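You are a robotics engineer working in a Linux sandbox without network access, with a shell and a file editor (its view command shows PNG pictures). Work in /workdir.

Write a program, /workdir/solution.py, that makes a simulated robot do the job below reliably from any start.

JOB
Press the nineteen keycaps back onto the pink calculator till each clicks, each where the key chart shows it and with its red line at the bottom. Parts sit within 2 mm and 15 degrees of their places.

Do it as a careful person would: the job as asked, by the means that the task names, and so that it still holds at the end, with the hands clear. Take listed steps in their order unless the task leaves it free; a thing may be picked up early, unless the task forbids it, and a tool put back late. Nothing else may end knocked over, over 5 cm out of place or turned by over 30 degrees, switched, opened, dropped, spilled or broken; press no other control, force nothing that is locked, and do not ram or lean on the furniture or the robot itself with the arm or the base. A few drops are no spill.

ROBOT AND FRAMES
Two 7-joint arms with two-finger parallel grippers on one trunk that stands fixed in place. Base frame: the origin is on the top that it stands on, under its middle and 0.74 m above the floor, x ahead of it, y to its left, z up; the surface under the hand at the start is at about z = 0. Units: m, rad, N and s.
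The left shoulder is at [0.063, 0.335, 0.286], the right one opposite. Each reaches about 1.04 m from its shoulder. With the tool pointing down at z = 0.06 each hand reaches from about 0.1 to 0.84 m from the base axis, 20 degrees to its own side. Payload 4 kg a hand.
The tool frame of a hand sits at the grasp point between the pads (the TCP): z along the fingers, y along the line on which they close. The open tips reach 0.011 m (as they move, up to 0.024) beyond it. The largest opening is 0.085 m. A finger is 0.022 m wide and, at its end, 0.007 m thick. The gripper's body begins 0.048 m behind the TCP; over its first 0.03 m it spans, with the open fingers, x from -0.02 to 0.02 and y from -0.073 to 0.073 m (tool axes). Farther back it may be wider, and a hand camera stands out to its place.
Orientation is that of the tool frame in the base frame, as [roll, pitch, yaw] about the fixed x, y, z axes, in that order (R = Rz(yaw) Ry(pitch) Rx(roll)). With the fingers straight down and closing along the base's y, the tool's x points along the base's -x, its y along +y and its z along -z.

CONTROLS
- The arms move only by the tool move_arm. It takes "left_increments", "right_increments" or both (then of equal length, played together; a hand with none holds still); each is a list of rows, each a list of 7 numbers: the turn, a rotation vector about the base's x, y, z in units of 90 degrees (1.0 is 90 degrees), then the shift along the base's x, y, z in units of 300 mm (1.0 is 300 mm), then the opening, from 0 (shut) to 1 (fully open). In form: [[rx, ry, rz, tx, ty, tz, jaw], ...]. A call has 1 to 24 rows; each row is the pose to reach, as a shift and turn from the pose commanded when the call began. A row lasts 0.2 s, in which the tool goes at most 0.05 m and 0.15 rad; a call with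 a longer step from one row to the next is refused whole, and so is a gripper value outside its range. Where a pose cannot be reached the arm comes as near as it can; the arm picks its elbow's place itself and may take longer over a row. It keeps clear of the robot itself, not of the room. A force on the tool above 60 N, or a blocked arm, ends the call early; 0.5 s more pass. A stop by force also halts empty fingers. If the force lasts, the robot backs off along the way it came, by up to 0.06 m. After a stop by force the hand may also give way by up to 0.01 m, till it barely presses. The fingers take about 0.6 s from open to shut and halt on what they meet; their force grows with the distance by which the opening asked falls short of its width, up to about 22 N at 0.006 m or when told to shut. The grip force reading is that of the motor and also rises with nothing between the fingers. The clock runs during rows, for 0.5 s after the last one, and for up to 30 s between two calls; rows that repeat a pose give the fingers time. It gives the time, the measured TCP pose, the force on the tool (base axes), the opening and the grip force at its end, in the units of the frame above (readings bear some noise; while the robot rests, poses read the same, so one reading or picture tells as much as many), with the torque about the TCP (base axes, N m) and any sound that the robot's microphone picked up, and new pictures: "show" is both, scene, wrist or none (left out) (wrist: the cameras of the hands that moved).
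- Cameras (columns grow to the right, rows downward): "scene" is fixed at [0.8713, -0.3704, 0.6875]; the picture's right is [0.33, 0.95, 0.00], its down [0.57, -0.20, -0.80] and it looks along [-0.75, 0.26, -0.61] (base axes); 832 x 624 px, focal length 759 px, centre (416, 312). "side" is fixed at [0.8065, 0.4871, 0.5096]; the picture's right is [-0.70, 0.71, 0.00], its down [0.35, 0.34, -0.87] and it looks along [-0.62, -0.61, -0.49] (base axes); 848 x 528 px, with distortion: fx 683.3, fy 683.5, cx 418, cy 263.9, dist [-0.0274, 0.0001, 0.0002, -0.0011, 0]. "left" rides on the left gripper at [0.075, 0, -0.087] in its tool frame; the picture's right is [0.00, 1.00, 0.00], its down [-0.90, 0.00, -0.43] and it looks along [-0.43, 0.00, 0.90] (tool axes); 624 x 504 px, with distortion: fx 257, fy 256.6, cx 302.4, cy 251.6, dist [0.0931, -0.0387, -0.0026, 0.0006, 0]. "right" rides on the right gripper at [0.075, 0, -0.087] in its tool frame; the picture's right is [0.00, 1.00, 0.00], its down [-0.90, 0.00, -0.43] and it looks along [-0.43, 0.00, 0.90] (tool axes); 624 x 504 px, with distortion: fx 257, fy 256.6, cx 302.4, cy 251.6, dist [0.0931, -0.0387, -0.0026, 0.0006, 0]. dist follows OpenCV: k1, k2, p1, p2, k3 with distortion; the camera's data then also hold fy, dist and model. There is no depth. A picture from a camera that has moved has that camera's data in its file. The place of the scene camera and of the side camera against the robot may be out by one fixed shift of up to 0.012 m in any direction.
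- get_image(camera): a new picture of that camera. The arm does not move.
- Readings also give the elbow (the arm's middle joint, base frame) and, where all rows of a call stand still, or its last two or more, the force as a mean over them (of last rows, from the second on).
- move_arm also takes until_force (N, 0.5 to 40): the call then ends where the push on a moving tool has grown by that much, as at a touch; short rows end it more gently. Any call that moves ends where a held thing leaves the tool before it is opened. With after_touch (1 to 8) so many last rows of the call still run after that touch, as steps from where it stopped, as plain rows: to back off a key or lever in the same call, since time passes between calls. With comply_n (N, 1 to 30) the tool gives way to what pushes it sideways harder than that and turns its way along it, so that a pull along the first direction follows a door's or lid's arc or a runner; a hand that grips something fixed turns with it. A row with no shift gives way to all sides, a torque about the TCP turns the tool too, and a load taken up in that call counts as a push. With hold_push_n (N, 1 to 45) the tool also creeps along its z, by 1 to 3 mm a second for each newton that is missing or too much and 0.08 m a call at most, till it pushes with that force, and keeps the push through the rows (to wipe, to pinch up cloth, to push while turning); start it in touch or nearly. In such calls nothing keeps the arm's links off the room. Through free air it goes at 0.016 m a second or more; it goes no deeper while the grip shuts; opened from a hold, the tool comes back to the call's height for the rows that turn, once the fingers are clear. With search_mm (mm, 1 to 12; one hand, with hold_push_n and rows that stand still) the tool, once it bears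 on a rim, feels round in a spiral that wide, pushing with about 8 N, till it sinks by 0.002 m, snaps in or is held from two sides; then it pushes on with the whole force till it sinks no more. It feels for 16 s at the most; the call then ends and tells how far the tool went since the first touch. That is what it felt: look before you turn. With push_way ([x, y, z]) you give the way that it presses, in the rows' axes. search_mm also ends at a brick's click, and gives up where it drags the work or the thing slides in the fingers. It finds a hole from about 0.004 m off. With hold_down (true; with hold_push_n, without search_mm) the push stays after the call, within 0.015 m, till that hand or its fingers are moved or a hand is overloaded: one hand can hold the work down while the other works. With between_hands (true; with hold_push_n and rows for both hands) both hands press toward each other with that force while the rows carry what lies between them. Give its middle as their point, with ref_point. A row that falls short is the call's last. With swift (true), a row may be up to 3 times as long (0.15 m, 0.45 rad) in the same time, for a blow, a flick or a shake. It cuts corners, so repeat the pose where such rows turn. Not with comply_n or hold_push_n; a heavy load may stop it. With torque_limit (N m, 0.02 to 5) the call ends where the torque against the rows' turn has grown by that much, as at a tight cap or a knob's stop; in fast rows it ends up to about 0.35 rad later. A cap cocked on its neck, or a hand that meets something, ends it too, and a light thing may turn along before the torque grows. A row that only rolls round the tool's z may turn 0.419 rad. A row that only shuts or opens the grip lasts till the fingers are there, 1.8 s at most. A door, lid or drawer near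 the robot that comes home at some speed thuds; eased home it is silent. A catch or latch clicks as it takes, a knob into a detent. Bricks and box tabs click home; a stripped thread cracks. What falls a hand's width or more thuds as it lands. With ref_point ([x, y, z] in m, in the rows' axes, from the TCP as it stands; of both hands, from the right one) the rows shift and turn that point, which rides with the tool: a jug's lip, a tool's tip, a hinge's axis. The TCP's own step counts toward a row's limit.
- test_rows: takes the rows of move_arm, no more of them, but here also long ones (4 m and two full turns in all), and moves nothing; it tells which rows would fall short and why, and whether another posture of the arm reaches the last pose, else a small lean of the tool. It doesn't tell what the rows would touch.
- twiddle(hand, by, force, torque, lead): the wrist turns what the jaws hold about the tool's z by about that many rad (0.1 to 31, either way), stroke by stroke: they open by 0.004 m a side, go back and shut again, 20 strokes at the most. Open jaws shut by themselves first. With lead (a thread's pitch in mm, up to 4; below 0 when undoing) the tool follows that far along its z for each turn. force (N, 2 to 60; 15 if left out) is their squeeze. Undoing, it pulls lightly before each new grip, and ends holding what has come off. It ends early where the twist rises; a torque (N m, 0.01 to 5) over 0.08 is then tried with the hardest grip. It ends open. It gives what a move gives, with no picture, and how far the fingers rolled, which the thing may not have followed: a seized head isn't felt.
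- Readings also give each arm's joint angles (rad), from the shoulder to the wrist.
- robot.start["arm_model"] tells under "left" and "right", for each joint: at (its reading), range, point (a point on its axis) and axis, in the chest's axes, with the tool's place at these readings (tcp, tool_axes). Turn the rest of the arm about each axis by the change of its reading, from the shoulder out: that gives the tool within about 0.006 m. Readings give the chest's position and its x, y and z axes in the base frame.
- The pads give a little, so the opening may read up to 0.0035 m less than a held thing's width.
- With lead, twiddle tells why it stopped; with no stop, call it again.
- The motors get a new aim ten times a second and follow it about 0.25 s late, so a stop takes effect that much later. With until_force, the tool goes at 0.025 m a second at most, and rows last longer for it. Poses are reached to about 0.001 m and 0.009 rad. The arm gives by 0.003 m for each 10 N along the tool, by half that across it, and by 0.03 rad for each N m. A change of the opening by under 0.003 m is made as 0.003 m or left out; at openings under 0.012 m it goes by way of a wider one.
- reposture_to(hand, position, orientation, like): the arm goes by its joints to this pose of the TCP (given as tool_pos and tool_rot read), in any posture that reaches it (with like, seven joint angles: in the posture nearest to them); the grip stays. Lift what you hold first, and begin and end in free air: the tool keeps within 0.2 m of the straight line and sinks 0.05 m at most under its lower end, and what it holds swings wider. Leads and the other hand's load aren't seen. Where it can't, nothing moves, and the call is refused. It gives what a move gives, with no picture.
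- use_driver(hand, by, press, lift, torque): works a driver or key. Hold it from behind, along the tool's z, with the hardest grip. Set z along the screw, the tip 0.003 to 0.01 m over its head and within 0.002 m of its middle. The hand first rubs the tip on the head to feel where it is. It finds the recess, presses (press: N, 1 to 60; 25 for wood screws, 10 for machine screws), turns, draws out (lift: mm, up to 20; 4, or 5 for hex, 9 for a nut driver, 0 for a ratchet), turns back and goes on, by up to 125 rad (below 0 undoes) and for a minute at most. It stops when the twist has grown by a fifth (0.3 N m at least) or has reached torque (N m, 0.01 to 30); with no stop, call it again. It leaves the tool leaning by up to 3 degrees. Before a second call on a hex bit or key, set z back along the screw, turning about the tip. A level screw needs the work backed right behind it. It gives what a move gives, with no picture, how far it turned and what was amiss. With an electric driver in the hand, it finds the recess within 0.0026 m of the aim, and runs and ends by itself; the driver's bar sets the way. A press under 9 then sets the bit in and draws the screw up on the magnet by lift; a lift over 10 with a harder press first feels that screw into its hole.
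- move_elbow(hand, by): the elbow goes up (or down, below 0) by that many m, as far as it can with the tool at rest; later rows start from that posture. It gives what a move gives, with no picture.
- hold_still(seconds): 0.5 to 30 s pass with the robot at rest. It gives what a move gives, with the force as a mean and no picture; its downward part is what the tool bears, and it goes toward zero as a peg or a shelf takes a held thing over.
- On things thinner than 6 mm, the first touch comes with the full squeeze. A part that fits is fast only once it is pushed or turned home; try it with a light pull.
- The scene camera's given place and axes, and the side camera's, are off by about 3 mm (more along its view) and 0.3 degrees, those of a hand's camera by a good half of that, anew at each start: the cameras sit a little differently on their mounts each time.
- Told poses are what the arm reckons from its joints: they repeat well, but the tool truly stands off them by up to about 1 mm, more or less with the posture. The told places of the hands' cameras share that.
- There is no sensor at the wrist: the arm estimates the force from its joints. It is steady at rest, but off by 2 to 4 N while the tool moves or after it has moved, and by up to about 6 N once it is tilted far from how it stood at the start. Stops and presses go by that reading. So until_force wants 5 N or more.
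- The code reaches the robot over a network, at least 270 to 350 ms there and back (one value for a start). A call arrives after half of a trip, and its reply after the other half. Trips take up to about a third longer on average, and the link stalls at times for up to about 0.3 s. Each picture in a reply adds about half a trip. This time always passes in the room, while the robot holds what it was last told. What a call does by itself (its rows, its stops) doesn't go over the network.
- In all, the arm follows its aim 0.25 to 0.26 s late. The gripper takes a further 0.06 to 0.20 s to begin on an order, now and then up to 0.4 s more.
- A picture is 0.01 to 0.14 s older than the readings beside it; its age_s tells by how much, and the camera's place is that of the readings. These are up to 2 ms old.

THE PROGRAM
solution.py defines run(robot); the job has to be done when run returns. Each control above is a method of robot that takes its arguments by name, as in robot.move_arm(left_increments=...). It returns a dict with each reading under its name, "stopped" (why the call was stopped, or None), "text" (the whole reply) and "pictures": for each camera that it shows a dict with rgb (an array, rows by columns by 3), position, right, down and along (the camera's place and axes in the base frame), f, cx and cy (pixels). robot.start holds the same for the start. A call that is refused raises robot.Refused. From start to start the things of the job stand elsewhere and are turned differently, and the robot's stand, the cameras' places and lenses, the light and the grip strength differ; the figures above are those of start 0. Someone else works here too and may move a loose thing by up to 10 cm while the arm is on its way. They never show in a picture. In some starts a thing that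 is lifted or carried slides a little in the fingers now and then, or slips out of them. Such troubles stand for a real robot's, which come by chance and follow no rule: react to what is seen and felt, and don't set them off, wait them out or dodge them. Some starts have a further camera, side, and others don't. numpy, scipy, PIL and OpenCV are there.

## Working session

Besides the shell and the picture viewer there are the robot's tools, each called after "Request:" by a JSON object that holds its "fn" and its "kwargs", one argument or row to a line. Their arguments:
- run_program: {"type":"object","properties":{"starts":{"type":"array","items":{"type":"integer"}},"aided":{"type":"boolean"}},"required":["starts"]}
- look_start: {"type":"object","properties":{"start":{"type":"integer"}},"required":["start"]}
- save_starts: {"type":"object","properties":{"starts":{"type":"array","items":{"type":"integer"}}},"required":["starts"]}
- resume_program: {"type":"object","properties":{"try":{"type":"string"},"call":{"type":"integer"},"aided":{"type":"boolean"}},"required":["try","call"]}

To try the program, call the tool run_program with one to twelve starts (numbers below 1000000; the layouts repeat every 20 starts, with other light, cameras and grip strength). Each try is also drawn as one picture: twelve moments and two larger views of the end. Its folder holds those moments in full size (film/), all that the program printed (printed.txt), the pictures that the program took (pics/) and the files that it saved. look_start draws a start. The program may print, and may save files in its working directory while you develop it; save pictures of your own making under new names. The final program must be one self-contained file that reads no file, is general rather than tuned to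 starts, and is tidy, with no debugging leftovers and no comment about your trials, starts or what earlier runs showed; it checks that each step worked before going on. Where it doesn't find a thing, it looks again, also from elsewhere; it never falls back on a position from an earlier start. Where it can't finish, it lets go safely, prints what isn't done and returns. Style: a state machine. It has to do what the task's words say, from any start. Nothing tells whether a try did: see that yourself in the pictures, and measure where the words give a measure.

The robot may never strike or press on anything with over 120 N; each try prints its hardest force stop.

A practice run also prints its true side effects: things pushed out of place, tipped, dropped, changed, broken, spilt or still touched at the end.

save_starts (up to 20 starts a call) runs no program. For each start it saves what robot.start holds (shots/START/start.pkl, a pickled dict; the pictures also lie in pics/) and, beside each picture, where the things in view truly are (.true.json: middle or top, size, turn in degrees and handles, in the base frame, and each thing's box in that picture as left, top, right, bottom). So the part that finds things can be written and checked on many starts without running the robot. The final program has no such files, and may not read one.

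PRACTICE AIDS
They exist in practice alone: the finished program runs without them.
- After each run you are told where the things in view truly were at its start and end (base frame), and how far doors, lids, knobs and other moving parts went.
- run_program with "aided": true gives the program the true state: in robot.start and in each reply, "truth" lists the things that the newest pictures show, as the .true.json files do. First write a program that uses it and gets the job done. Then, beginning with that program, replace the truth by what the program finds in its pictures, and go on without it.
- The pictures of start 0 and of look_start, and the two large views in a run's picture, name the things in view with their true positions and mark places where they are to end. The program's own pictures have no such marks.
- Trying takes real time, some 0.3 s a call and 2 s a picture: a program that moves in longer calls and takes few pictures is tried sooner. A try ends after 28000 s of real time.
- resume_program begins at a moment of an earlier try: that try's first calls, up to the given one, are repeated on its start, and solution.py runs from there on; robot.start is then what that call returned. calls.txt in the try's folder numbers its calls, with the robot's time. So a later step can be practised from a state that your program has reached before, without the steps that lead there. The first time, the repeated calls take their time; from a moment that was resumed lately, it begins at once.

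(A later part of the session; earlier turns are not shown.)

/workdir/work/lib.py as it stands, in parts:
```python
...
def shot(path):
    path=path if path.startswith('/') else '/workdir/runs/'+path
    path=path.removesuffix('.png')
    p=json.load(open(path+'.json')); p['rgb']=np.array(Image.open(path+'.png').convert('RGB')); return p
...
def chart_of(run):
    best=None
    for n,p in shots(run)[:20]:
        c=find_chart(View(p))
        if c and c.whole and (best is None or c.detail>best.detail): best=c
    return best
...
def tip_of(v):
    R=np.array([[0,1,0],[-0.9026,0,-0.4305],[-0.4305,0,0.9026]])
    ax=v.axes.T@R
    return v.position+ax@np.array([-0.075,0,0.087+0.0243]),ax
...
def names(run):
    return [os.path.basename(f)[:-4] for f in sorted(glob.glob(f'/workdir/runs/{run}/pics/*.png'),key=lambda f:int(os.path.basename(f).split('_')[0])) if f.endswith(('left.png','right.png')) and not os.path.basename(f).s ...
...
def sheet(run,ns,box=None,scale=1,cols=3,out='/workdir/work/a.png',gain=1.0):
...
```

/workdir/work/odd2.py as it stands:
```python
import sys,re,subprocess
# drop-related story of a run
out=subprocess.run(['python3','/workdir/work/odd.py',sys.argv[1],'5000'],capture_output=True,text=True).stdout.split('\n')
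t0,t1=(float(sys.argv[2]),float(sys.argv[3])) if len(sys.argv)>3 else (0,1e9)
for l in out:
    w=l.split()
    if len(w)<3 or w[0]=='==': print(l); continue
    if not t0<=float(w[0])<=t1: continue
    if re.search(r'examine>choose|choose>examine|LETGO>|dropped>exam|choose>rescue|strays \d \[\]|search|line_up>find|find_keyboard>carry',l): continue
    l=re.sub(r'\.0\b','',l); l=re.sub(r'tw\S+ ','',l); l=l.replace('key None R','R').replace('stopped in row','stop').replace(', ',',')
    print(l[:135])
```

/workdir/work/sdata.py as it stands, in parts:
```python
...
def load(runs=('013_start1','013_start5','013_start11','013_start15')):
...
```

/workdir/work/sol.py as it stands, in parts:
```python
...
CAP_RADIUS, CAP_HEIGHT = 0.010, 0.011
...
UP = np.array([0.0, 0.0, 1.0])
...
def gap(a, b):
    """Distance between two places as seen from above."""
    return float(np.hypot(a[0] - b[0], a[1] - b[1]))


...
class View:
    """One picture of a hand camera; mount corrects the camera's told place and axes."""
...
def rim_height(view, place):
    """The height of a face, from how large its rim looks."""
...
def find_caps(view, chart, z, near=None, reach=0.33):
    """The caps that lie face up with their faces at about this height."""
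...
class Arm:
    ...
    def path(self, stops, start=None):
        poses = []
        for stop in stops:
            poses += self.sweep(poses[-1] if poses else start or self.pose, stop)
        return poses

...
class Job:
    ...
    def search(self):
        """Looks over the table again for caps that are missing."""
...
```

```bash
cd /workdir && grep -v " - test" runs/015_start8/debug.txt | awk '$1>590 && $1<646' | cut -c1-160; python3 - <<'E'
import sys; sys.path.insert(0,'work')
from lib import *
sheet('015_start8',[104,105,107,108,109,110],scale=0.8)
import pickle
d=pickle.load(open('shots/7/start.pkl','rb'))
for k,v in d['arm_model']['right'].items(): print(k,np.array(v).round(3).tolist())
E
```

```text
 593.9 l down [ 0.1  0.1 -0.7] | #101 [ 272.7 -241.2    2.8] tw0.70 q7 1.77 ln0.00 op30.0 key 14 D 11 9   
 595.4 l shut 20.1 | #101 [ 272.6 -241.3    3. ] tw0.70 q7 1.77 ln0.00 op20.1 key 14 D 11 9   
 596.6 l carry | #101 [ 272.5 -241.2   47.4] tw0.70 q7 1.79 ln0.00 op20.1 key 14 D 10 9   
 598.9 l line_up | #102 [209.1 -75.9  47.8] tw1.30 q7 0.86 ln-0.00 op19.5 key 14 D 10 9   
 598.9 l held 14 0.99 [ 1.6 -0. ] -7.5 | #102 [209.1 -75.9  47.8] tw1.30 q7 0.86 ln-0.00 op19.5 key 14 D 10 9   
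 598.9 l lower | #102 [209.1 -75.9  47.8] tw1.30 q7 0.86 ln-0.00 op19.5 key 14 D 10 9   
 603.5 l carry | #103 [198.3 -77.   47.6] tw1.46 q7 0.70 ln-0.00 op19.5 key 14 D 10 9   
 605.0 l line_up | #104 [214.8 -74.   47.5] tw1.42 q7 0.74 ln-0.00 op19.5 key 14 D 10 9   
 605.0 l held 14 0.98 [1.8 0.3] -0.2 | #104 [214.8 -74.   47.5] tw1.42 q7 0.74 ln-0.00 op19.5 key 14 D 10 9   
 605.0 l lower | #104 [214.8 -74.   47.5] tw1.42 q7 0.74 ln-0.00 op19.5 key 14 D 10 9   
 608.3 l held 14 0.98 [-0.2 -0.3] -0.1 | #105 [199.1 -76.5  26.3] tw1.46 q7 0.68 ln-0.00 op19.5 key 14 D 10 9   snap
 608.3 l miss 1.8 | #105 [199.1 -76.5  26.3] tw1.46 q7 0.68 ln-0.00 op19.5 key 14 D 10 9   snap
 611.3 l held 14 0.98 [ 0.3 -0.2] 0.3 | #106 [200.5 -77.3  26.7] tw1.46 q7 0.67 ln-0.00 op19.5 key 14 D 10 9   
 611.3 l miss 2.0 | #106 [200.5 -77.3  26.7] tw1.46 q7 0.67 ln-0.00 op19.5 key 14 D 10 9   
 614.3 l held 14 0.98 [-0.5  0.2] 0.2 | #107 [202.2 -77.5  26.5] tw1.46 q7 0.68 ln-0.01 op19.5 key 14 D 10 9   
 614.3 l miss 1.9 | #107 [202.2 -77.5  26.5] tw1.46 q7 0.68 ln-0.01 op19.5 key 14 D 10 9   
 615.7 l carry | #107 [202.3 -77.8  47.1] tw1.46 q7 0.71 ln-0.00 op19.5 key 14 D 10 9   
 617.3 l line_up | #108 [218.5 -73.9  47.3] tw1.43 q7 0.74 ln-0.01 op19.5 key 14 D 10 9   
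 617.3 l held 14 0.91 [ 0.4 -0.2] 0.9 | #108 [218.5 -73.9  47.3] tw1.43 q7 0.74 ln-0.01 op19.5 key 14 D 10 9   
 617.3 l find_keyboard | #108 [218.5 -73.9  47.3] tw1.43 q7 0.74 ln-0.01 op19.5 key 14 D 10 9   
 621.4 l dropped | #110 [271.   -1.4 195.8] tw1.30 q7 0.98 ln-0.00 op0.0 key 14 D 10 9 stopped in row 1 (left hand): the held thing left the tool; the commanded
 622.5 l examine | #110 [271.1  -1.4 195.8] tw1.30 q7 0.98 ln-0.00 op0.0 key 14 D 10 9   
 633.0 l strays 3 [([111.0, -59.0, 38.0], [0.06, 0.12, 0.99], 0.73)] | #113 [246.7  -7.7  75. ] tw4.48 q7 -1.83 ln-0.00 op30.0 key 14 D 10 9   
 633.0 l choose | #113 [246.7  -7.7  75. ] tw4.48 q7 -1.83 ln-0.00 op30.0 key 14 D 10 9   
 633.0 l examine | #113 [246.7  -7.7  75. ] tw4.48 q7 -1.83 ln-0.00 op30.0 key 14 D 10 9   
 644.1 l check_seat | #116 [ 121.5 -113.4   47.8] tw2.75 q7 -0.45 ln-0.00 op30.0 key 14 R 10 9   
 644.1 l rests [(0.98, 0.6, -1), (0.98, 0.6, -1)] | #116 [ 121.5 -113.4   47.8] tw2.75 q7 -0.45 ln-0.00 op30.0 key 14 R 10 9   
 644.1 l press | #116 [ 121.5 -113.4   47.8] tw2.75 q7 -0.45 ln-0.00 op30.0 key 14 R 10 9   
at [1.89, -0.626, 1.284, 1.681, 0.6, 1.647, 2.523]
range [[-3.054, 3.054], [-2.199, 2.199], [-3.054, 3.054], [0.035, 2.531], [-3.054, 3.054], [-2.042, 2.042], [-3.054, 3.054]]
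point [[0.06, -0.33, -0.128], [0.065, -0.328, 0.0], [0.11, -0.443, 0.171], [0.145, -0.556, 0.345], [0.312, -0.432, 0.364], [0.398, -0.37, 0.372], [0.398, -0.37, 0.205]]
axis [[0.0, 0.0, 1.0], [-0.949, -0.314, 0.0], [-0.184, 0.556, -0.811], [-0.513, 0.649, 0.562], [-0.813, -0.577, -0.076], [-0.578, 0.816, -0.001], [-0.001, 0.001, 1.0]]Traceback (most recent call last):
  File "<stdin>", line 6, in <module>
numpy._core._exceptions._UFuncOutputCastingError: Cannot cast ufunc 'multiply' output from dtype('float64') to dtype('bool') with casting rule 'same_kind'
```

View /workdir/work/a.png

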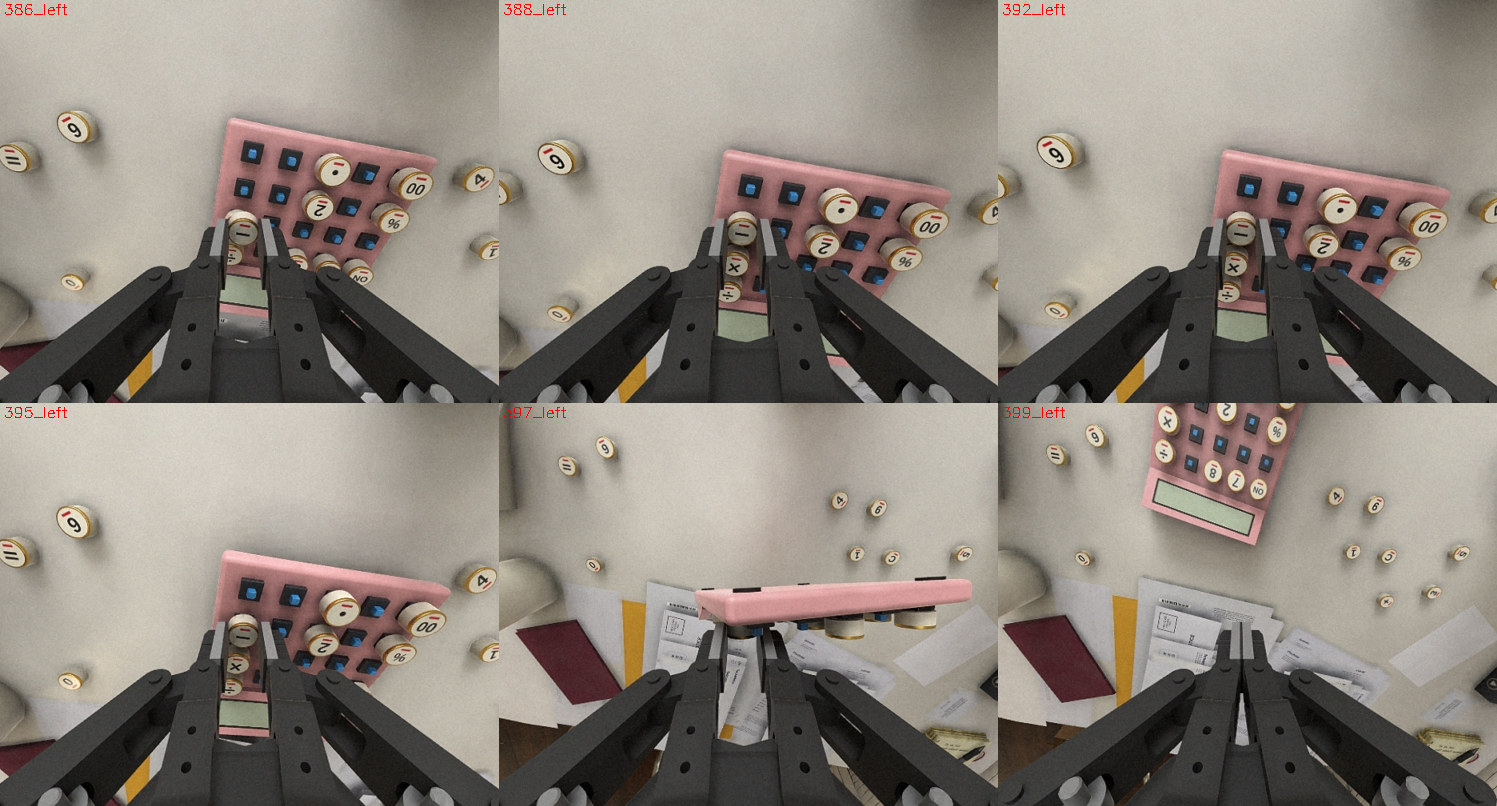

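```bash
cd /workdir && python3 - <<'E'
import glob,re,numpy as np
np.set_printoptions(precision=2,suppress=True,linewidth=200)
for p in sorted(glob.glob('runs/01[045]*/debug.txt')):
    first=[];later=[];fresh=False;odd=[]
    for l in open(p):
        w=l.split()
        if w[2]=='pick': fresh=True
        if w[2]=='held':
            m=re.match(r'.*held (\S+) (\S+) \[\s*(\S+)\s+(\S+)\s*\] (\S+)',l)
            if not m: odd.append((w[0],'None')); continue
            f,x,y,a=map(float,m.groups()[1:])
            (first if fresh else later).append((x,y,a))
            if abs(x)>1.0 or abs(a)>3.5: odd.append((w[0],w[1],'F' if fresh else 'L',x,y,a,l.split('key')[1].split()[1]))
            fresh=False
    if first:
        first=np.array(first);later=np.array(later or [(0,0,0)])
        print(p.split('/')[1],len(first),'first med',np.median(first,0),'mad',np.median(abs(first-np.median(first,0)),0),'later',np.median(later,0),np.median(abs(later),0)); print('   ',odd[:10])
E
grep -h "snap" runs/01[045]*/debug.txt | awk '{print $3}' | sort | uniq -c
```

```text
010_start1 19 first med [0.1 0.1 0.2] mad [0.2 0.2 0.3] later [0. 0. 0.] [0.3 0.1 0.1]
    []
010_start2 25 first med [-0.3 -0.3  0.1] mad [0.2 0.4 0.4] later [0. 0. 0.] [0.15 0.1  0.15]
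    [('493.5', 'r', 'F', 0.1, -0.2, 4.8, 'D'), ('512.1', 'r', 'F', -1.3, -1.2, -0.0, 'D')]
010_start3 11 first med [-0.2 -0.6  0.1] mad [0.2 0.3 0.6] later [0.  0.  0.2] [0.2 0.1 0.3]
    [('174.0', 'l', 'F', -1.1, -0.7, 0.2, 'D')]
010_start4 19 first med [-0.1 -0.4  0. ] mad [0.2 0.2 0.3] later [0.1 0.  0. ] [0.3 0.1 0.1]
    [('301.9', 'r', 'F', -1.1, 0.1, 0.2, 'D')]
014_start11 18 first med [-0.1  0.4  0.4] mad [0.2  0.15 0.4 ] later [0.   0.05 0.  ] [0.2 0.1 0.1]
    []
014_start15 15 first med [ 0.  -0.3  0.1] mad [0.3 0.3 0.6] later [-0.05  0.1   0.05] [0.15 0.2  0.15]
    []
014_start5 14 first med [ 0.3  -0.05  0.1 ] mad [0.45 0.55 0.3 ] later [0. 0. 0.] [0.2 0.1 0.1]
    [('952.2', 'l', 'F', 1.1, -0.0, 0.1, 'S'), ('1123.1', 'l', 'F', 0.7, 0.6, 3.9, 'S')]
014_start6 18 first med [ 0.05  0.2  -0.1 ] mad [0.25 0.2  0.45] later [0. 0. 0.] [0.2 0.2 0.2]
    []
015_start11 19 first med [0.1 0.3 0.1] mad [0.4 0.2 0.4] later [ 0.2 -0.1  0. ] [0.2 0.2 0.1]
    [('583.7', 'r', 'F', -1.3, 0.5, 0.4, 'D'), ('968.9', 'r', 'F', -1.1, 0.5, -13.5, 'D')]
015_start6 19 first med [-0.3  0.   0.1] mad [0.2 0.3 0.5] later [0. 0. 0.] [0.2 0.2 0.1]
    []
015_start7 6 first med [-0.05  0.55 -0.15] mad [0.35 0.15 0.35] later [0. 0. 0.] [0.15 0.1  0.  ]
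    []
015_start8 19 first med [-0.1  0.1  0.1] mad [0.3 0.1 0.5] later [ 0.   0.  -0.2] [0.2 0.1 0.2]
    [('598.9', 'l', 'F', 1.6, -0.0, -7.5, 'D'), ('605.0', 'l', 'L', 1.8, 0.3, -0.2, 'D'), ('1345.7', 'r', 'F', -0.2, -0.2, 8.9, 'S')]
      1 held
      1 miss
    182 press
```

```bash
cd /workdir && cat src/20_vision.py
```

```text
# ---------------------------------------------------------------------------------------------
# Pictures
# ---------------------------------------------------------------------------------------------

class View:
    """One picture of a hand camera; mount corrects the camera's told place and axes."""

    def __init__(self, picture, mount=np.zeros(6)):
        self.picture = picture
        self.rgb = np.asarray(picture["rgb"], np.float32)
        self.focal = np.array([picture["f"], picture.get("fy", picture["f"])], float)
        self.centre = np.array([picture["cx"], picture["cy"]], float)
        self.dist = np.array(picture.get("dist", np.zeros(5)), float)
        self.finger_row = self.centre[1] + 0.12 * self.focal[1]
        self.remount(mount)

    def remount(self, mount):
        axes = np.array([self.picture[k] for k in ("right", "down", "along")], float)
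        self.position = np.array(self.picture["position"], float) + mount[:3] @ axes
        self.axes = Rotation.from_rotvec(mount[3:]).as_matrix() @ axes

    def pixels(self, points):
        local = (np.asarray(points) - self.position) @ self.axes.T
        depth = np.maximum(local[..., 2], 1e-3)
        x, y = local[..., 0] / depth, local[..., 1] / depth
        k1, k2, p1, p2, k3 = self.dist
        r2 = np.minimum(x * x + y * y, 2.6)
        radial = 1 + r2 * (k1 + r2 * (k2 + r2 * k3))
        u = x * radial + 2 * p1 * x * y + p2 * (r2 + 2 * x * x)
        v = y * radial + 2 * p2 * x * y + p1 * (r2 + 2 * y * y)
        return np.stack([u, v], -1) * self.focal + self.centre

    def rays(self, pixels):
        flat = (np.asarray(pixels, float).reshape(-1, 1, 2) - self.centre) / self.focal
        flat = cv2.undistortPointsIter(flat, np.eye(3), self.dist, None, None, (3, 20, 1e-8))
        return np.c_[flat.reshape(-1, 2), np.ones(len(flat))] @ self.axes

    def on_level(self, pixels, z):
        rays = self.rays(pixels)
        return self.position + rays * ((z - self.position[2]) / np.minimum(rays[:, 2:], -0.05))

    def colours(self, points):
        """The colours at a two-dimensional array of points."""
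        uv = self.pixels(points).astype(np.float32)
        return cv2.remap(self.rgb, uv[..., 0], uv[..., 1], cv2.INTER_CUBIC,
                         borderMode=cv2.BORDER_REPLICATE).clip(0, 255)

    def shows(self, points, border=0.0):
        """Whether the points lie in the picture, clear of fingers that are at most half open."""
        uv = self.pixels(points)
        aside, below = np.moveaxis((uv - self.centre) / self.focal, -1, 0)
        fingers = np.interp(np.abs(aside) - border / self.focal[0], [0.29, 0.44, 1.2], [0.05, 0.28, 0.7])
        return ((uv[..., 0] > border) & (uv[..., 0] < self.rgb.shape[1] - 1 - border)
                & (uv[..., 1] > border) & (below < fingers - border / self.focal[1]))

    def detail(self, point):
        """Pixels a metre on a level surface at the point, along its most shortened direction."""
        uv = self.pixels(point + np.array([[0, 0, 0], [1e-3, 0, 0], [0, 1e-3, 0]]))
        return float(np.linalg.svd((uv[1:] - uv[0]) / 1e-3, compute_uv=False)[1])

    def level_grid(self, z, step, reach=0.33):
        """A grid of points on a level plane, covering the near part of the picture."""
        height, width = self.rgb.shape[:2]
        outline = self.on_level([(u, v) for u in (0, width / 2, width) for v in (0, 0.8 * height)], z)
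        low = np.maximum(outline.min(0), self.position - reach)
        high = np.minimum(outline.max(0), self.position + reach)
        x, y = np.meshgrid(np.arange(low[0], high[0], step), np.arange(low[1], high[1], step), indexing="ij")
        return np.stack([x, y, np.full_like(x, z)], -1)


def tints(rgb):
    """Redness and yellowness; a colour cast only shifts them."""
    log = np.log(rgb + 15.0)
    return log[..., 0] - log[..., 1], log[..., 1] - log[..., 2]


def disc(size):
    return cv2.getStructuringElement(cv2.MORPH_ELLIPSE, (size, size))


def peaks(score, size, floor):
    """Indices of the local maxima above a floor, strongest first."""
    found = np.argwhere((score >= cv2.dilate(score, np.ones((size, size), np.uint8))) & (score > floor))
    return found[np.argsort(-score[found[:, 0], found[:, 1]])]


def ring_kernel(step, ring, beside):
    """A filter that gives the mean over one band of radii less the mean over others."""
    n = int(max(high for _, high in [ring, *beside]) / step) + 1
    r = np.hypot(*np.mgrid[-n:n + 1, -n:n + 1]) * step

    def band(low, high):
        weight = np.clip((r - low) / step + 0.5, 0, 1) * np.clip((high - r) / step + 0.5, 0, 1)
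        return weight / weight.sum()
    return (band(*ring) - sum(band(*b) for b in beside) / len(beside)).astype(np.float32)


# ---------------------------------------------------------------------------------------------
# The faces of the caps, and the chart that shows them
# ---------------------------------------------------------------------------------------------

FACE_STEP = 0.0003
FACE_UP, FACE_LEFT = np.mgrid[30:-31:-1, 30:-31:-1] * FACE_STEP
FACE_DISC = np.hypot(FACE_UP, FACE_LEFT) < 0.0075


def face_points(middle, up, left):
    return middle + FACE_UP[..., None] * up + FACE_LEFT[..., None] * left


def face_ink(rgb, blur):
    """The dark print and the red print of a face, against the ground colour round them."""
    rgb = cv2.GaussianBlur(rgb, (0, 0), blur / FACE_STEP)
    inside = rgb * (np.hypot(FACE_UP, FACE_LEFT) < 0.0078)[..., None]
    ground = cv2.morphologyEx(np.pad(inside, ((8, 8), (8, 8), (0, 0))), cv2.MORPH_CLOSE, disc(17))[8:-8, 8:-8]
    share = rgb / (ground + 1.0)
    return np.stack([1 - share[..., 0], share[..., 0] - share[..., 1]], -1) * [1.0, 1.3]


def zero_mean(ink):
    inside = ink[FACE_DISC]
    return (inside - inside.mean(0)).ravel()


@dataclass
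class Cap:
    """A cap seen face up: the middle of its face, the way its print reads, and which key it is."""
    place: np.ndarray
    yaw: float
    fits: np.ndarray            # likeness to each key of the chart, up to 1
    detail: float
    normal = UP

    @property
    def middle(self):
        return self.place - CAP_HEIGHT / 2 * UP

    @property
    def key(self):
        return int(self.fits.argmax())

    @property
    def fit(self):
        return float(self.fits.max())

    @property
    def sure(self):
        return self.detail > 950 and self.fit > 0.9 and self.fit - np.sort(self.fits)[-2] > 0.02

    def could_be(self, key):
        return self.fits[key] > max(0.8, self.fit - 0.025)


class Chart:
    """The key chart: where it stands, and the face that belongs at each place of the keyboard."""

    def __init__(self, view, origin, axes, cells):
        self.origin, self.axes = origin, axes       # axes: up the sheet, to its left, out of it
        self.whole = len(cells) == KEYS
        self.detail = view.detail(origin)
        self.banks = {}
        self.faces = []
        if self.whole:
            up, left = axes[0] * CHART_SCALE, axes[1] * CHART_SCALE
            self.faces = [view.colours(face_points(line + LINE_DROP * up, up, left)) for line in cells]

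    def bank(self, detail):
        """For each key, its face at this sharpness and how it changes with a shift or a turn."""
        level = int(np.clip(round(4e3 / detail), 1, 6))
        if level not in self.banks:
            bases = []
            for face in self.faces:
                ink = face_ink(face, 0.00025 + 0.00012 * level)
                d_up, d_left = (-g / FACE_STEP for g in np.gradient(ink, axis=(0, 1)))
                d_turn = d_left * FACE_UP[..., None] - d_up * FACE_LEFT[..., None]
                bases.append(np.stack([zero_mean(a) for a in (ink, -d_up, -d_left, -d_turn)], 1))
            bases = np.array(bases)
            self.banks[level] = bases, np.linalg.pinv(bases)
        return self.banks[level]

    def read(self, view, place, yaw):
        """Fits the faces of the chart to a level cap near this place and turn."""
        place, detail = np.array(place, float), view.detail(place)
        bases, inverses = self.bank(detail)
        for _ in range(7):
            up, left = heading(yaw), heading(yaw + np.pi / 2)
            ink = zero_mean(face_ink(view.colours(face_points(place, up, left)), 0.0003))
            weights = inverses @ ink
            fits = np.linalg.norm(np.einsum("knj,kj->kn", bases, weights), axis=1) / (np.linalg.norm(ink) + 1e-9)
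            fits[weights[:, 0] <= 0.1] = 0.0
            gain, *move = weights[fits.argmax()]
            move = np.clip(np.array(move) / max(gain, 0.1), [-8e-4, -8e-4, -0.15], [8e-4, 8e-4, 0.15])
            place, yaw = place + move[0] * up + move[1] * left, wrap(yaw + move[2])
            if np.hypot(move[0], move[1]) < 3e-5 and abs(move[2]) < 0.005:
                break
        return Cap(place, yaw, fits, detail)


def find_red_lines(view, z):
    """Middles and directions of short red lines, as if they lay on a level plane."""
    step = 0.0007
    grid = view.level_grid(z, step)
    red, yellow = tints(cv2.GaussianBlur(view.colours(grid), (0, 0), 0.8))
    red = cv2.morphologyEx(red - 0.5 * np.maximum(yellow - np.median(yellow), 0), cv2.MORPH_TOPHAT,
                           np.ones((13, 13), np.uint8))
    strong = (red > 0.1) & (red > 0.45 * cv2.dilate(red, np.ones((9, 9), np.uint8)))
    count, labels, stats, _ = cv2.connectedComponentsWithStats(strong.astype(np.uint8))
    lines = []
    for i in range(1, count):
        left, top, width, height, area = stats[i]
        if not 20 < area < 160:
            continue
        box = np.s_[top:top + height, left:left + width]
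        points, weights = grid[box][labels[box] == i], red[box][labels[box] == i]
        middle = weights @ points / weights.sum()
        spread, directions = np.linalg.eigh(np.cov(points[:, :2].T))
        if spread[1] > 3 * spread[0] and 0.0018 < np.sqrt(spread[1]) < 0.0045 and view.shows(middle, 6):
            lines.append((middle, np.append(directions[:, 1], 0.0)))
    return lines


def grow_lattice(points, seed, along):
    """The points that form a lattice of about the chart's pitch with the seed, by (row, column)."""
    cells = {(0, 0): seed}
    for cell, way in (((0, 1), along), ((1, 0), np.cross(along, UP))):
        offsets = points - points[seed]
        misses = np.linalg.norm(offsets - CHART_PITCH * way, axis=1)
        if misses.min() > 0.35 * CHART_PITCH:
            return cells
        cells[cell] = int(misses.argmin())
    while True:
        known = np.array([(*cell, 1) for cell in cells], float)
        found = {}
        for cell in {(r + a, c + b) for r, c in cells for a, b in ((0, 1), (1, 0), (0, -1), (-1, 0))} - set(cells):
            near = 1 / (0.5 + np.linalg.norm(known[:, :2] - cell, axis=1))[:, None] ** 2
            model = np.linalg.lstsq(known * near, points[list(cells.values())] * near, rcond=None)[0]
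            misses = np.linalg.norm(points - np.array([*cell, 1]) @ model, axis=1)
            if misses.min() < 0.17 * CHART_PITCH and misses.argmin() not in cells.values():
                found[cell] = int(misses.argmin())
        if not found:
            return cells
        cells.update(found)


def find_chart(view):
    """The chart from the lattice of its red lines; it may be seen only in part."""
    lines = find_red_lines(view, 0.025)
    points = np.array([middle for middle, _ in lines])
    cells = max((grow_lattice(points, i, along) for i, (_, along) in enumerate(lines)), key=len, default={})
    index = np.array(list(cells), float).reshape(-1, 2)
    if len(cells) < 8 or np.ptp(index, axis=0).min() < 1:
        return None
    index -= (index.max(0) + index.min(0)) / 2
    sheet = np.c_[-index * CHART_PITCH, np.zeros(len(index))]
    seen = view.pixels(points[list(cells.values())])
    start = np.linalg.lstsq(np.c_[sheet[:, :2], np.ones(len(sheet))], points[list(cells.values())], rcond=None)[0]
    level = spin(np.arctan2(start[0, 1], start[0, 0]))

    def pose(x):
        return x[:3], (Rotation.from_rotvec(x[3:]).as_matrix() @ level).T

    def misses(x):
        origin, axes = pose(x)
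        return (view.pixels(origin + sheet @ axes) - seen).ravel()

    fit = min((least_squares(misses, [*start[2], *(tilt * level[:, 1])], x_scale=[0.01] * 3 + [0.2] * 3)
               for tilt in (-0.35, 0.35)), key=lambda result: result.cost)
    origin, axes = pose(fit.x)
    if np.sqrt(np.mean(fit.fun ** 2)) > 1.0 or not -0.02 < origin[2] < 0.1:
        return None
    lines = origin + sheet @ axes
    offsets = np.array([a * axes[0] + b * axes[1] for a in np.arange(4, 13) * 1e-3 for b in np.arange(-4, 5) * 1e-3])
    if view.colours(lines[:, None] + offsets).mean() > view.colours(lines[:, None] - offsets).mean():
        axes, index = axes * [[-1], [-1], [1]], -index          # the print stands above its red line
    lines = lines[np.lexsort((index[:, 1], index[:, 0]))]
    tops = lines + 2 * LINE_DROP * CHART_SCALE * axes[0]
    whole = tuple(np.ptp(index, axis=0)) == (ROWS - 1, COLS - 1) and view.shows(tops, 6).all()
    return Chart(view, origin, axes, lines if whole else [])


def line_direction(view, place):
    """The turn of a face as its red line tells it, and how plainly the line stands out."""
    angles = np.linspace(-np.pi, np.pi, 72, endpoint=False)
    up = np.stack([np.cos(angles), np.sin(angles), 0 * angles], -1)[:, None]
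    across = np.linspace(-0.0025, 0.0025, 5)[None, :, None] * np.cross(UP, up)
    red = np.max([tints(view.colours(place - drop * up + across))[0].mean(1)
                  for drop in LINE_DROP + np.array([-8e-4, 0, 8e-4])], axis=0)
    return angles[red.argmax()], float(red.max() - np.median(red))


def rim_height(view, place):
    """The height of a face, from how large its rim looks."""
    radii = np.arange(0.0075, 0.0135, 0.0001)
    circle = np.array([heading(angle) for angle in np.linspace(0, 2 * np.pi, 48, endpoint=False)])
    gold = np.median(tints(view.colours(place + radii[:, None, None] * circle))[1], axis=1)
    weight = np.clip(gold - (gold[0] + gold.max()) / 2, 1e-9, None)
    return view.position[2] - (view.position[2] - place[2]) * RIM_RADIUS * weight.sum() / (weight @ radii)


def find_caps(view, chart, z, near=None, reach=0.33):
    """The caps that lie face up with their faces at about this height."""
    step = 0.0007
    if near is None:
        grid = view.level_grid(z, step, reach)
    else:
        span = np.arange(-reach - 0.016, reach + 0.016, step)
        grid = at_height(near, z) + np.stack(np.meshgrid(span, span, [0.0], indexing="ij"), -1)[:, :, 0]
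    red, yellow = tints(view.colours(grid))
    rim = ring_kernel(step, (RIM_RADIUS - 7e-4, RIM_RADIUS + 7e-4), [(0.0065, 0.008), (0.0115, 0.013)])
    score = cv2.filter2D(yellow, -1, rim)
    caps = []
    for i, j in peaks(score, 17, 0.03)[:60]:
        place = grid[i, j]
        uv = view.pixels(place)
        if uv.min() < 8 or uv[0] > view.rgb.shape[1] - 8 or view.detail(place) < 550:
            continue
        yaw, plain = line_direction(view, place)
        if plain > 0.06:
            cap = chart.read(view, place, yaw)
            if cap.fit > 0.8 and gap(cap.place, place) < 0.003 and all(gap(cap.place, c.place) > 0.012 for c in caps):
                caps.append(cap)
    return caps
```

```bash
cd /workdir && cat > work/t40.py <<'E'
import sys,re; sys.path.insert(0,'/workdir/work')
from lib import *
for run in sys.argv[1:]:
    chart=chart_of(run); N=names(run); out=[]; z0=None
    for l in open(f'/workdir/runs/{run}/debug.txt'):
        w=l.split()
        if w[2]=='shut': z0=float(re.search(r'#\d+ \[\s*\S+\s+\S+\s+([^\s\]]+)',l).group(1))*1e-3
        if w[2]!='held' or z0 is None: continue
        i=int(re.search(r'#(\d+)',l).group(1)); v=View(shot(f'{run}/pics/{N[i-1]}'))
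        tip,ax=tip_of(v); place=tip+(CAP_HEIGHT-z0)*UP
        caps=find_caps(v,chart,place[2],place,0.004)
        if not caps: continue
        c=min(caps,key=lambda c:gap(c.place,place))
        out.append((w[0],w[1],l.split('key')[1].split()[1],(rim_height(v,c.place)-place[2])*1e3,((c.place-place)@ax)[0]*1e3,tip[2]*1e3))
    for arm in 'lr':
      for g in 'DS':
        a=np.array([o[3:] for o in out if o[1]==arm and o[2]==g])
        if len(a): print(run,arm,g,len(a),'h med %.2f sd %.2f'%(np.median(a[:,0]),1.48*np.median(abs(a[:,0]-np.median(a[:,0])))),'x med %.2f'%np.median(a[:,1]))
    med={(arm,g):np.median([o[3] for o in out if o[1]==arm and o[2]==g] or [0]) for arm in 'lr' for g in 'DS'}
    print('   odd',[(o[0],o[1],o[2],round(o[3]-med[o[1],o[2]],1),round(o[4],1),round(o[5])) for o in out if abs(o[3]-med[o[1],o[2]])>0.9])
E
python3 work/t40.py 015_start8 015_start11 015_start6 | cut -c1-900
```

```text
015_start8 l D 24 h med -3.70 sd 1.41 x med 1.01
015_start8 l S 5 h med -5.02 sd 0.83 x med 1.09
015_start8 r D 10 h med -0.53 sd 1.42 x med -0.73
015_start8 r S 3 h med -2.44 sd 0.49 x med -0.38
   odd [('209.1', 'l', 'D', np.float64(-1.1), np.float64(1.8), 48), ('234.9', 'l', 'D', np.float64(2.4), np.float64(-0.2), 27), ('260.9', 'l', 'D', np.float64(-2.0), np.float64(1.4), 27), ('388.0', 'l', 'D', np.float64(0.9), np.float64(0.8), 48), ('391.3', 'l', 'D', np.float64(3.1), np.float64(0.8), 25), ('411.4', 'l', 'D', np.float64(-1.6), np.float64(1.1), 47), ('414.8', 'l', 'D', np.float64(1.0), np.float64(1.1), 25), ('434.5', 'l', 'D', np.float64(-2.3), np.float64(0.8), 47), ('437.6', 'l', 'D', np.float64(-1.6), np.float64(0.8), 26), ('574.4', 'l', 'D', np.float64(2.9), np.float64(0.8), 26), ('605.0', 'l', 'D', np.float64(-2.4), np.float64(4.8), 48), ('617.3', 'l',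 'D', np.float64(-7.2), np.float64(4.5), 47), ('716.5', 'r', 'D', np.float64(2.2), np.float64(-0.7), 26), ('834.1', 'r', 'D', np.float64(-4.3), np.float64(-0.8), 48), ('863.7', 'r', 'D', np.float64(-4.5), np.float64(-0.8),
015_start11 l D 14 h med -5.58 sd 2.34 x med 0.47
015_start11 l S 6 h med -2.91 sd 2.64 x med 0.38
015_start11 r D 14 h med -2.26 sd 3.34 x med 1.07
015_start11 r S 4 h med -4.92 sd 0.94 x med 0.21
   odd [('69.2', 'l', 'D', np.float64(-0.9), np.float64(0.2), 48), ('72.5', 'l', 'D', np.float64(1.0), np.float64(0.1), 26), ('181.2', 'l', 'D', np.float64(1.0), np.float64(1.2), 48), ('184.7', 'l', 'D', np.float64(7.5), np.float64(1.2), 27), ('277.3', 'l', 'D', np.float64(3.1), np.float64(0.4), 48), ('280.8', 'l', 'D', np.float64(4.9), np.float64(0.4), 26), ('301.1', 'l', 'D', np.float64(-3.6), np.float64(0.5), 48), ('304.4', 'l', 'D', np.float64(-1.7), np.float64(0.5), 27), ('416.5', 'l', 'D', np.float64(-2.7), np.float64(0.7), 48), ('420.0', 'l', 'D', np.float64(4.1), np.float64(0.7), 26), ('443.8', 'l', 'D', np.float64(-1.5), np.float64(1.7), 48), ('557.6', 'r', 'D', np.float64(-7.3), np.float64(2.4), 49), ('583.7', 'r', 'D', np.float64(-1.4), np.float64(2.6), 49), ('587.0', 'r', 'D', np.float64(-1.9), np.float64(2.6), 28), ('607.2', 'r', 'D', np.float64(-2.7), np.float64(2.1), 49), 
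015_start6 l D 4 h med 0.28 sd 1.36 x med -2.67
015_start6 l S 12 h med -0.60 sd 2.23 x med -2.85
015_start6 r D 18 h med 1.30 sd 2.21 x med -1.55
015_start6 r S 6 h med 3.51 sd 0.93 x med -0.88
   odd [('80.6', 'r', 'D', np.float64(2.1), np.float64(-2.7), 27), ('224.7', 'r', 'D', np.float64(1.5), np.float64(-2.9), 48), ('228.0', 'r', 'D', np.float64(1.8), np.float64(-2.9), 26), ('249.2', 'r', 'D', np.float64(-2.7), np.float64(-1.5), 48), ('382.5', 'r', 'D', np.float64(-6.8), np.float64(-2.4), 48), ('385.8', 'r', 'D', np.float64(-5.2), np.float64(-2.4), 26), ('410.0', 'r', 'D', np.float64(1.6), np.float64(-1.2), 26), ('433.0', 'r', 'D', np.float64(-2.6), np.float64(-1.8), 49), ('436.5', 'r', 'D', np.float64(1.0), np.float64(-1.8), 26), ('533.0', 'r', 'D', np.float64(1.3), np.float64(-1.2), 27), ('556.6', 'r', 'D', np.float64(-3.1), np.float64(-1.1), 49), ('560.1', 'r', 'D', np.float64(-1.5), np.float64(-1.0), 26), ('582.3', 'r', 'S', np.float64(-1.8), np.float64(-0.9), 48), ('667.1', 'r', 'S', np.float64(-1.7), np.float64(-2.2), 49), ('670.5', 'r', 'S', np.float64(1.1), np.float
```

```bash
cd /workdir && python3 work/odd2.py 015_start11 | grep -v " - test\|barred" | tail -32 | cut -c1-150; cat src/35_stray.py
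```

```text
 860.3 r approach>choose | #140 [167.3 -23. 47.8] op0 key 14 S 8 12
 873.4 r carry>set_down | #141 [ 298. -185.8 48.7] op19.6 key 14 S 7 12
 932.5 l pick>set_down | #148 [233.5 350.7 47.8] ln0.50 op19.6 key 7 R 6 13
 968.9 r held 7 0.98 [-1.1 0.5] -13.5 | #152 [221.5 31. 48.7] op20 key 7 D 6 13
 968.9 r line_up>carry | #152 [221.5 31. 48.7] op20 key 7 D 6 13
 968.9 r carry>set_down | #152 [221.5 31. 48.7] op20 key 7 D 6 13
1008.7 r approach>choose | #158 [221.8 31.3 48.3] op0 key 5 R 6 14
1008.7 r approach>choose | #158 [221.8 31.3 48.3] op0 key 5 R 6 14
1008.7 r approach>choose | #158 [221.8 31.3 48.3] op0 key 5 R 6 14
1008.7 r approach>choose | #158 [221.8 31.3 48.3] op0 key 5 R 6 14
1027.1 r pick>set_down | #159 [171. 258.2 48.2] ln0.50 op20 key 5 R 5 14
1050.1 r carry>LETGO | #163 [208.4 118.6 48.3] ln-0.20 op30.4 key 5 D 5 14
1092.6 r pick>set_down | #169 [216.3 129.2 47.9] ln-0.25 op19.6 key 5 R 5 14
1118.7 r miss 1.3 | #174 [220.9 84.7 26.6] op20 key 5 D 5 14
1131 r approach>choose | #176 [221.2 82.3 48.1] op0 key 4 R 5 15
1135.6 r approach>choose | #177 [ 65.9 -39.7 48.1] ln0.70 op30 4 15
1154 r miss 0.9 | #180 [168.9 55.7 31.5] op20 key 16 S 3 15
1163.2 r approach>choose | #181 [167.3 55.5 47.9] op0 key 6 S 3 16
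1163.2 r approach>choose | #181 [167.3 55.5 47.9] op0 key 6 S 3 16
1163.2 r approach>choose | #181 [167.3 55.5 47.9] op0 key 6 S 3 16
1212.7 l carry>LETGO | #187 [172.2 -38.1 47.3] op30.4 key 18 S 1 17
1224.7 l strays 3 [([46,-36,10],[0.59,0.81,-0],0.78),([184,-154,7],[0.08,-0.07,-0.99],0.44)] | #190 [190.4 -20.7 74.6] op30.4 key 18 S 
1242.1 l strays 3 [([46,-35,10],[0.61,0.79,-0.01],0.96)] | #193 [186.2 38.7 74.9] op30.4 key 18 S 1 17
1260 l strays 3 [([184,-155,6],[-0.03,0,-1],0.75),([46,-37,11],[0.6,0.8,0.04],0.62)] | #196 [ 202.5 -137.1 74.4] op30.4 key 18 S 1 1
1279.8 l rescue>set_down | #197 [ 212.8 -139.2 65.6] ln-0.50 op19.6 R 1 17
1309.6 l strays 3 [([243,43,38],[0.04,-0.25,0.97],1.04),([178,37,43],[-0.04,-0.37,0.93],1),([224,-154,11],[0.06,-1,-0.05],0.58),
1324.4 l strays 3 [([47,-36,10],[0.53,0.85,-0],0.88)] | #205 [202.9 37. 74.5] op30 R 1 17
1338.3 l rescue>set_down | #206 [ 223.6 -168.9 66.3] ln-0.25 op20.4 R 1 17
1424.1 l strays 3 [([50,-38,15],[0.56,0.83,-0.02],0.75)] | #221 [149.3 -42.4 74.8] op30 0 19
1438.5 l strays 3 [([46,-36,10],[0.57,0.82,0.04],0.95)] | #224 [218.1 32.2 74.6] op30 0 19
1452 l strays 3 [([58,-31,11],[-0.07,-1,-0.05],0.49)] | #227 [202.1 32.2 75. ] op30 0 19

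# ---------------------------------------------------------------------------------------------
# Caps that have fallen and lie in any way
# ---------------------------------------------------------------------------------------------

@dataclass
class Stray:
    middle: np.ndarray
    normal: np.ndarray          # out of its face
    likeness: float
    marks: float


def half_height(normals):
    """How far a cap with this normal reaches below its middle."""
    upright = np.abs(normals[..., 2]).clip(0, 1)
    return CAP_HEIGHT / 2 * upright + CAP_RADIUS * np.sqrt(1 - upright ** 2)


BODY, GOLD, PRINT, SOCKET, BESIDE, RIDGE, HOLE = range(7)


def cap_surface():
    """Samples of a cap: radius, angle, height above its middle, area, facing (up, out), what shows there."""
    samples = []
    for up, zones in ((1, ((0, 4, 4, PRINT), (4, 7, 8, PRINT), (7, 9, 14, BODY), (9, 10, 20, GOLD), (11, 13, 14, BESIDE))),
                      (-1, ((0, 2.4, 4, SOCKET), (3.6, 7, 8, BODY), (7, 8.8, 14, BODY), (8.8, 10, 20, BODY), (11, 13, 14, BESIDE)))):
        for inner, outer, count, kind in zones:
            samples += [((inner + outer) / 2, 2 * np.pi * k / count, 5.5 * up, np.pi * (outer ** 2 - inner ** 2) / count, up, 0, kind)
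                        for k in range(count)]
    for low, high, kind in ((-8.5, -6.5, BESIDE), (-5.5, -4, BODY), (-4, 0, BODY), (0, 3, BODY), (3.7, 5.5, GOLD), (6.5, 8.5, BESIDE)):
        samples += [(10, np.pi * (k + 0.5) / 9, (low + high) / 2, (high - low) * 10 * np.pi / 9, 0, 1, kind) for k in range(18)]
    return np.array(samples).T * np.array([1e-3, 1, 1e-3, 1 / (100 * np.pi), 1, 1, 1])[:, None]


class Clues:
    """For each pixel of a picture, how much it speaks for each part of a cap other than those with these faces."""
    SURFACE = cap_surface()
    KINDS = SURFACE[-1].astype(int)

    def __init__(self, view, board, faces):
        self.view = view
        rgb = cv2.GaussianBlur(view.rgb, (0, 0), 0.7)
        maps = np.stack([np.log(rgb[..., 1] + 15.0), *tints(rgb)], -1)
        plain = maps[:int(view.finger_row)].reshape(-1, 3)
        plain = plain[plain[:, 1] < np.percentile(plain[:, 1], 10) + 0.12]
        light, red, yellow = np.moveaxis(maps - np.median(plain[plain[:, 0] > np.median(plain[:, 0])], axis=0), -1, 0)
        yellow = yellow + 0.08 * np.minimum(light, 0)
        calculator = self.painted([board.outline(HOUSING_Z, -0.004)])
        round_about = cv2.medianBlur((np.where(red < 0.15, yellow, 0.0) * 500).clip(0, 255).astype(np.uint8), 71) / 500
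        warmth = yellow + 0.35 * red.clip(0, 0.15) + np.where(calculator, 0.08, -round_about)
        cream = np.minimum.reduce([(warmth - 0.012) / 0.04, (red + 0.06) / 0.03,
                                   (0.25 + yellow - red) / 0.08, (light + 1.2) / 0.25]).clip(0, 1)
        gold = np.minimum((yellow - 0.14) / 0.1, (red + 0.02) / 0.03).clip(0, 1)
        dark = ((cv2.dilate(light, np.ones((15, 15), np.uint8)) - light - 0.5) / 0.4).clip(0, 1)
        filled = cv2.morphologyEx(cream, cv2.MORPH_CLOSE, np.ones((11, 11), np.uint8))
        new = 1 - self.painted([ring(face, 0.0106) + ring(face - CAP_HEIGHT * UP, 0.0106) for face in faces])
        inner = self.painted([ring(face, 0.0078) for face in faces])
        off_rims = 1 + inner - self.painted([ring(face, 0.011) + ring(face - 0.003 * UP, 0.011) for face in faces])
        ridge = cv2.morphologyEx(yellow, cv2.MORPH_TOPHAT, disc(11)) * (red > -0.05)
        hole = cv2.morphologyEx(light, cv2.MORPH_BLACKHAT, disc(17)) * (1 - inner)
        self.gains = np.dstack([cream * (1 + new) - 1 - gold, cream * (1 + new) - 2 + gold * (1 + 3 * off_rims),
                                filled * (1 + new) - 1 - 2 * gold, 2 * dark * (2 - inner) - 2, -cream * new,
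                                cv2.dilate(ridge, None), cv2.dilate(hole, None)]).astype(np.float32)

    def painted(self, shapes):
        mask = np.zeros(self.view.rgb.shape[:2], np.float32)
        for points in shapes:
            cv2.fillConvexPoly(mask, cv2.convexHull(self.view.pixels(points).round().astype(np.int32)), 1.0)
        return mask

    def gain(self, points, kinds):
        u, v = np.moveaxis(self.view.pixels(points).round().astype(int), -1, 0)
        return self.gains[v.clip(0, self.gains.shape[0] - 1), u.clip(0, self.gains.shape[1] - 1), kinds]

    def sample(self, middles, normals):
        """The points on caps with these middles and normals, and how much of each the camera sees."""
        radius, angle, height, area, up, out, _ = self.SURFACE
        back = unit(self.view.position - middles)
        across = unit(np.cross(normals, back))
        axes = np.stack([across, np.cross(normals, across), normals], 1)
        points = np.c_[radius * np.cos(angle), radius * np.sin(angle), height] @ axes + middles[:, None]
        shown = np.einsum("nij,nj->ni", axes, back) @ [out * np.cos(angle), out * np.sin(angle), up]
        return points, shown.clip(0) * area

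    def likeness(self, middles, normals):
        """How well such caps explain the picture; about 1 for a true one."""
        points, weights = self.sample(middles, normals)
        return (self.gain(points, self.KINDS) * weights).sum(1)

    def marks(self, middle, normal):
        """How plainly the cap's thin gold rim and its dark socket show; above 1 on a true one."""
        points, weights = self.sample(middle[None], normal[None])
        return [(self.gain(points, sign) * weights)[0, self.KINDS == kind].sum() / (weights[0, self.KINDS == kind].sum() + 0.025) / least
                for kind, sign, least in ((GOLD, RIDGE, 0.09), (SOCKET, HOLE, 0.33))]


def fit_stray(clues, start, board, mounted):
    """The cap that best explains the pictures near a place, by rounds of random change and choice."""
    random = np.random.default_rng(0)
    poses = np.r_[start, 0.0, 0.0, 0.0][None]
    for count, shift, turn in ((2500, 0.003, 1.0), *((500, 0.002 * 0.75 ** k, 0.35 * 0.75 ** k) for k in range(7))):
        changed = poses[np.arange(count) % len(poses)] + random.normal(size=(count, 6)) * np.repeat([shift, turn], 3)
        poses = np.vstack([poses[:-1], changed])
        poses[:, 3:] = unit(poses[:, 3:])
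        low = half_height(poses[:, 3:])
        on_caps = np.linalg.norm(poses[:, None, :2] - board.keys(0.0)[list(mounted), :2], axis=2).min(1, initial=1.0) < 0.012
        floor = np.maximum.reduce([low, (DECK_Z + np.maximum(low, CAP_RADIUS)) * board.covers(poses[:, :3], -0.004),
                                   (SEATED_Z + CAP_HEIGHT / 2) * on_caps])
        poses[:, 2] = poses[:, 2].clip(floor, low + DISPLAY_Z)
        scores = np.mean([clue.likeness(poses[:, :3], poses[:, 3:]) for clue in clues], axis=0)
        if not board.covers(start, 0.012):
            scores -= 0.25 * np.abs(poses[:, 5]) * np.hypot(poses[:, 3], poses[:, 4]) + 15 * (poses[:, 2] - low)
        poses = poses[np.argsort(-scores)[:40]]
    middle, normal = poses[0, :3], poses[0, 3:]
    return Stray(middle, normal, float(scores.max()), np.mean([clue.marks(middle, normal) for clue in clues], axis=0).max())


def find_strays(clues, board, mounted):
    """The caps that the clues of one or more pictures point to, the plainest first."""
    views, step = [clue.view for clue in clues], 0.003
    grid = views[0].level_grid(0.0, step, 0.25)
    on_board = board.covers(grid)
    best, places = np.zeros(grid.shape[:2], np.float32), grid.copy()
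    for z, where in ((0.008, ~on_board), (0.026, board.covers(grid, 0.006)), (0.033, on_board), (0.040, on_board)):
        level = grid + z * UP
        shown = np.array([view.shows(level, 12) for view in views])
        gains = np.array([cv2.blur(clue.gain(level, PRINT), (5, 5)) for clue in clues])
        filled = (gains * shown).sum(0) / shown.sum(0).clip(1) * where
        places[filled > best] = level[filled > best]
        best = np.maximum(best, filled).astype(np.float32)
    score = cv2.filter2D(best, -1, ring_kernel(step, (0.0, 0.003), [(0.018, 0.026)]))
    starts = [places[i, j] for i, j in peaks(score, 5, 0.15)[:14]]
    fits = [fit_stray([clue for clue in clues if clue.view.shows(start, 12)], start, board, mounted)
            for start in starts if any(view.shows(start, 12) for view in views)]
    strays = []
    for stray in sorted(fits, key=lambda fit: -fit.likeness):
        if stray.likeness > 0.3 and stray.marks > 1 and all(np.linalg.norm(stray.middle - other.middle) > 0.01 for other in strays):
            strays.append(stray)
    return strays
```

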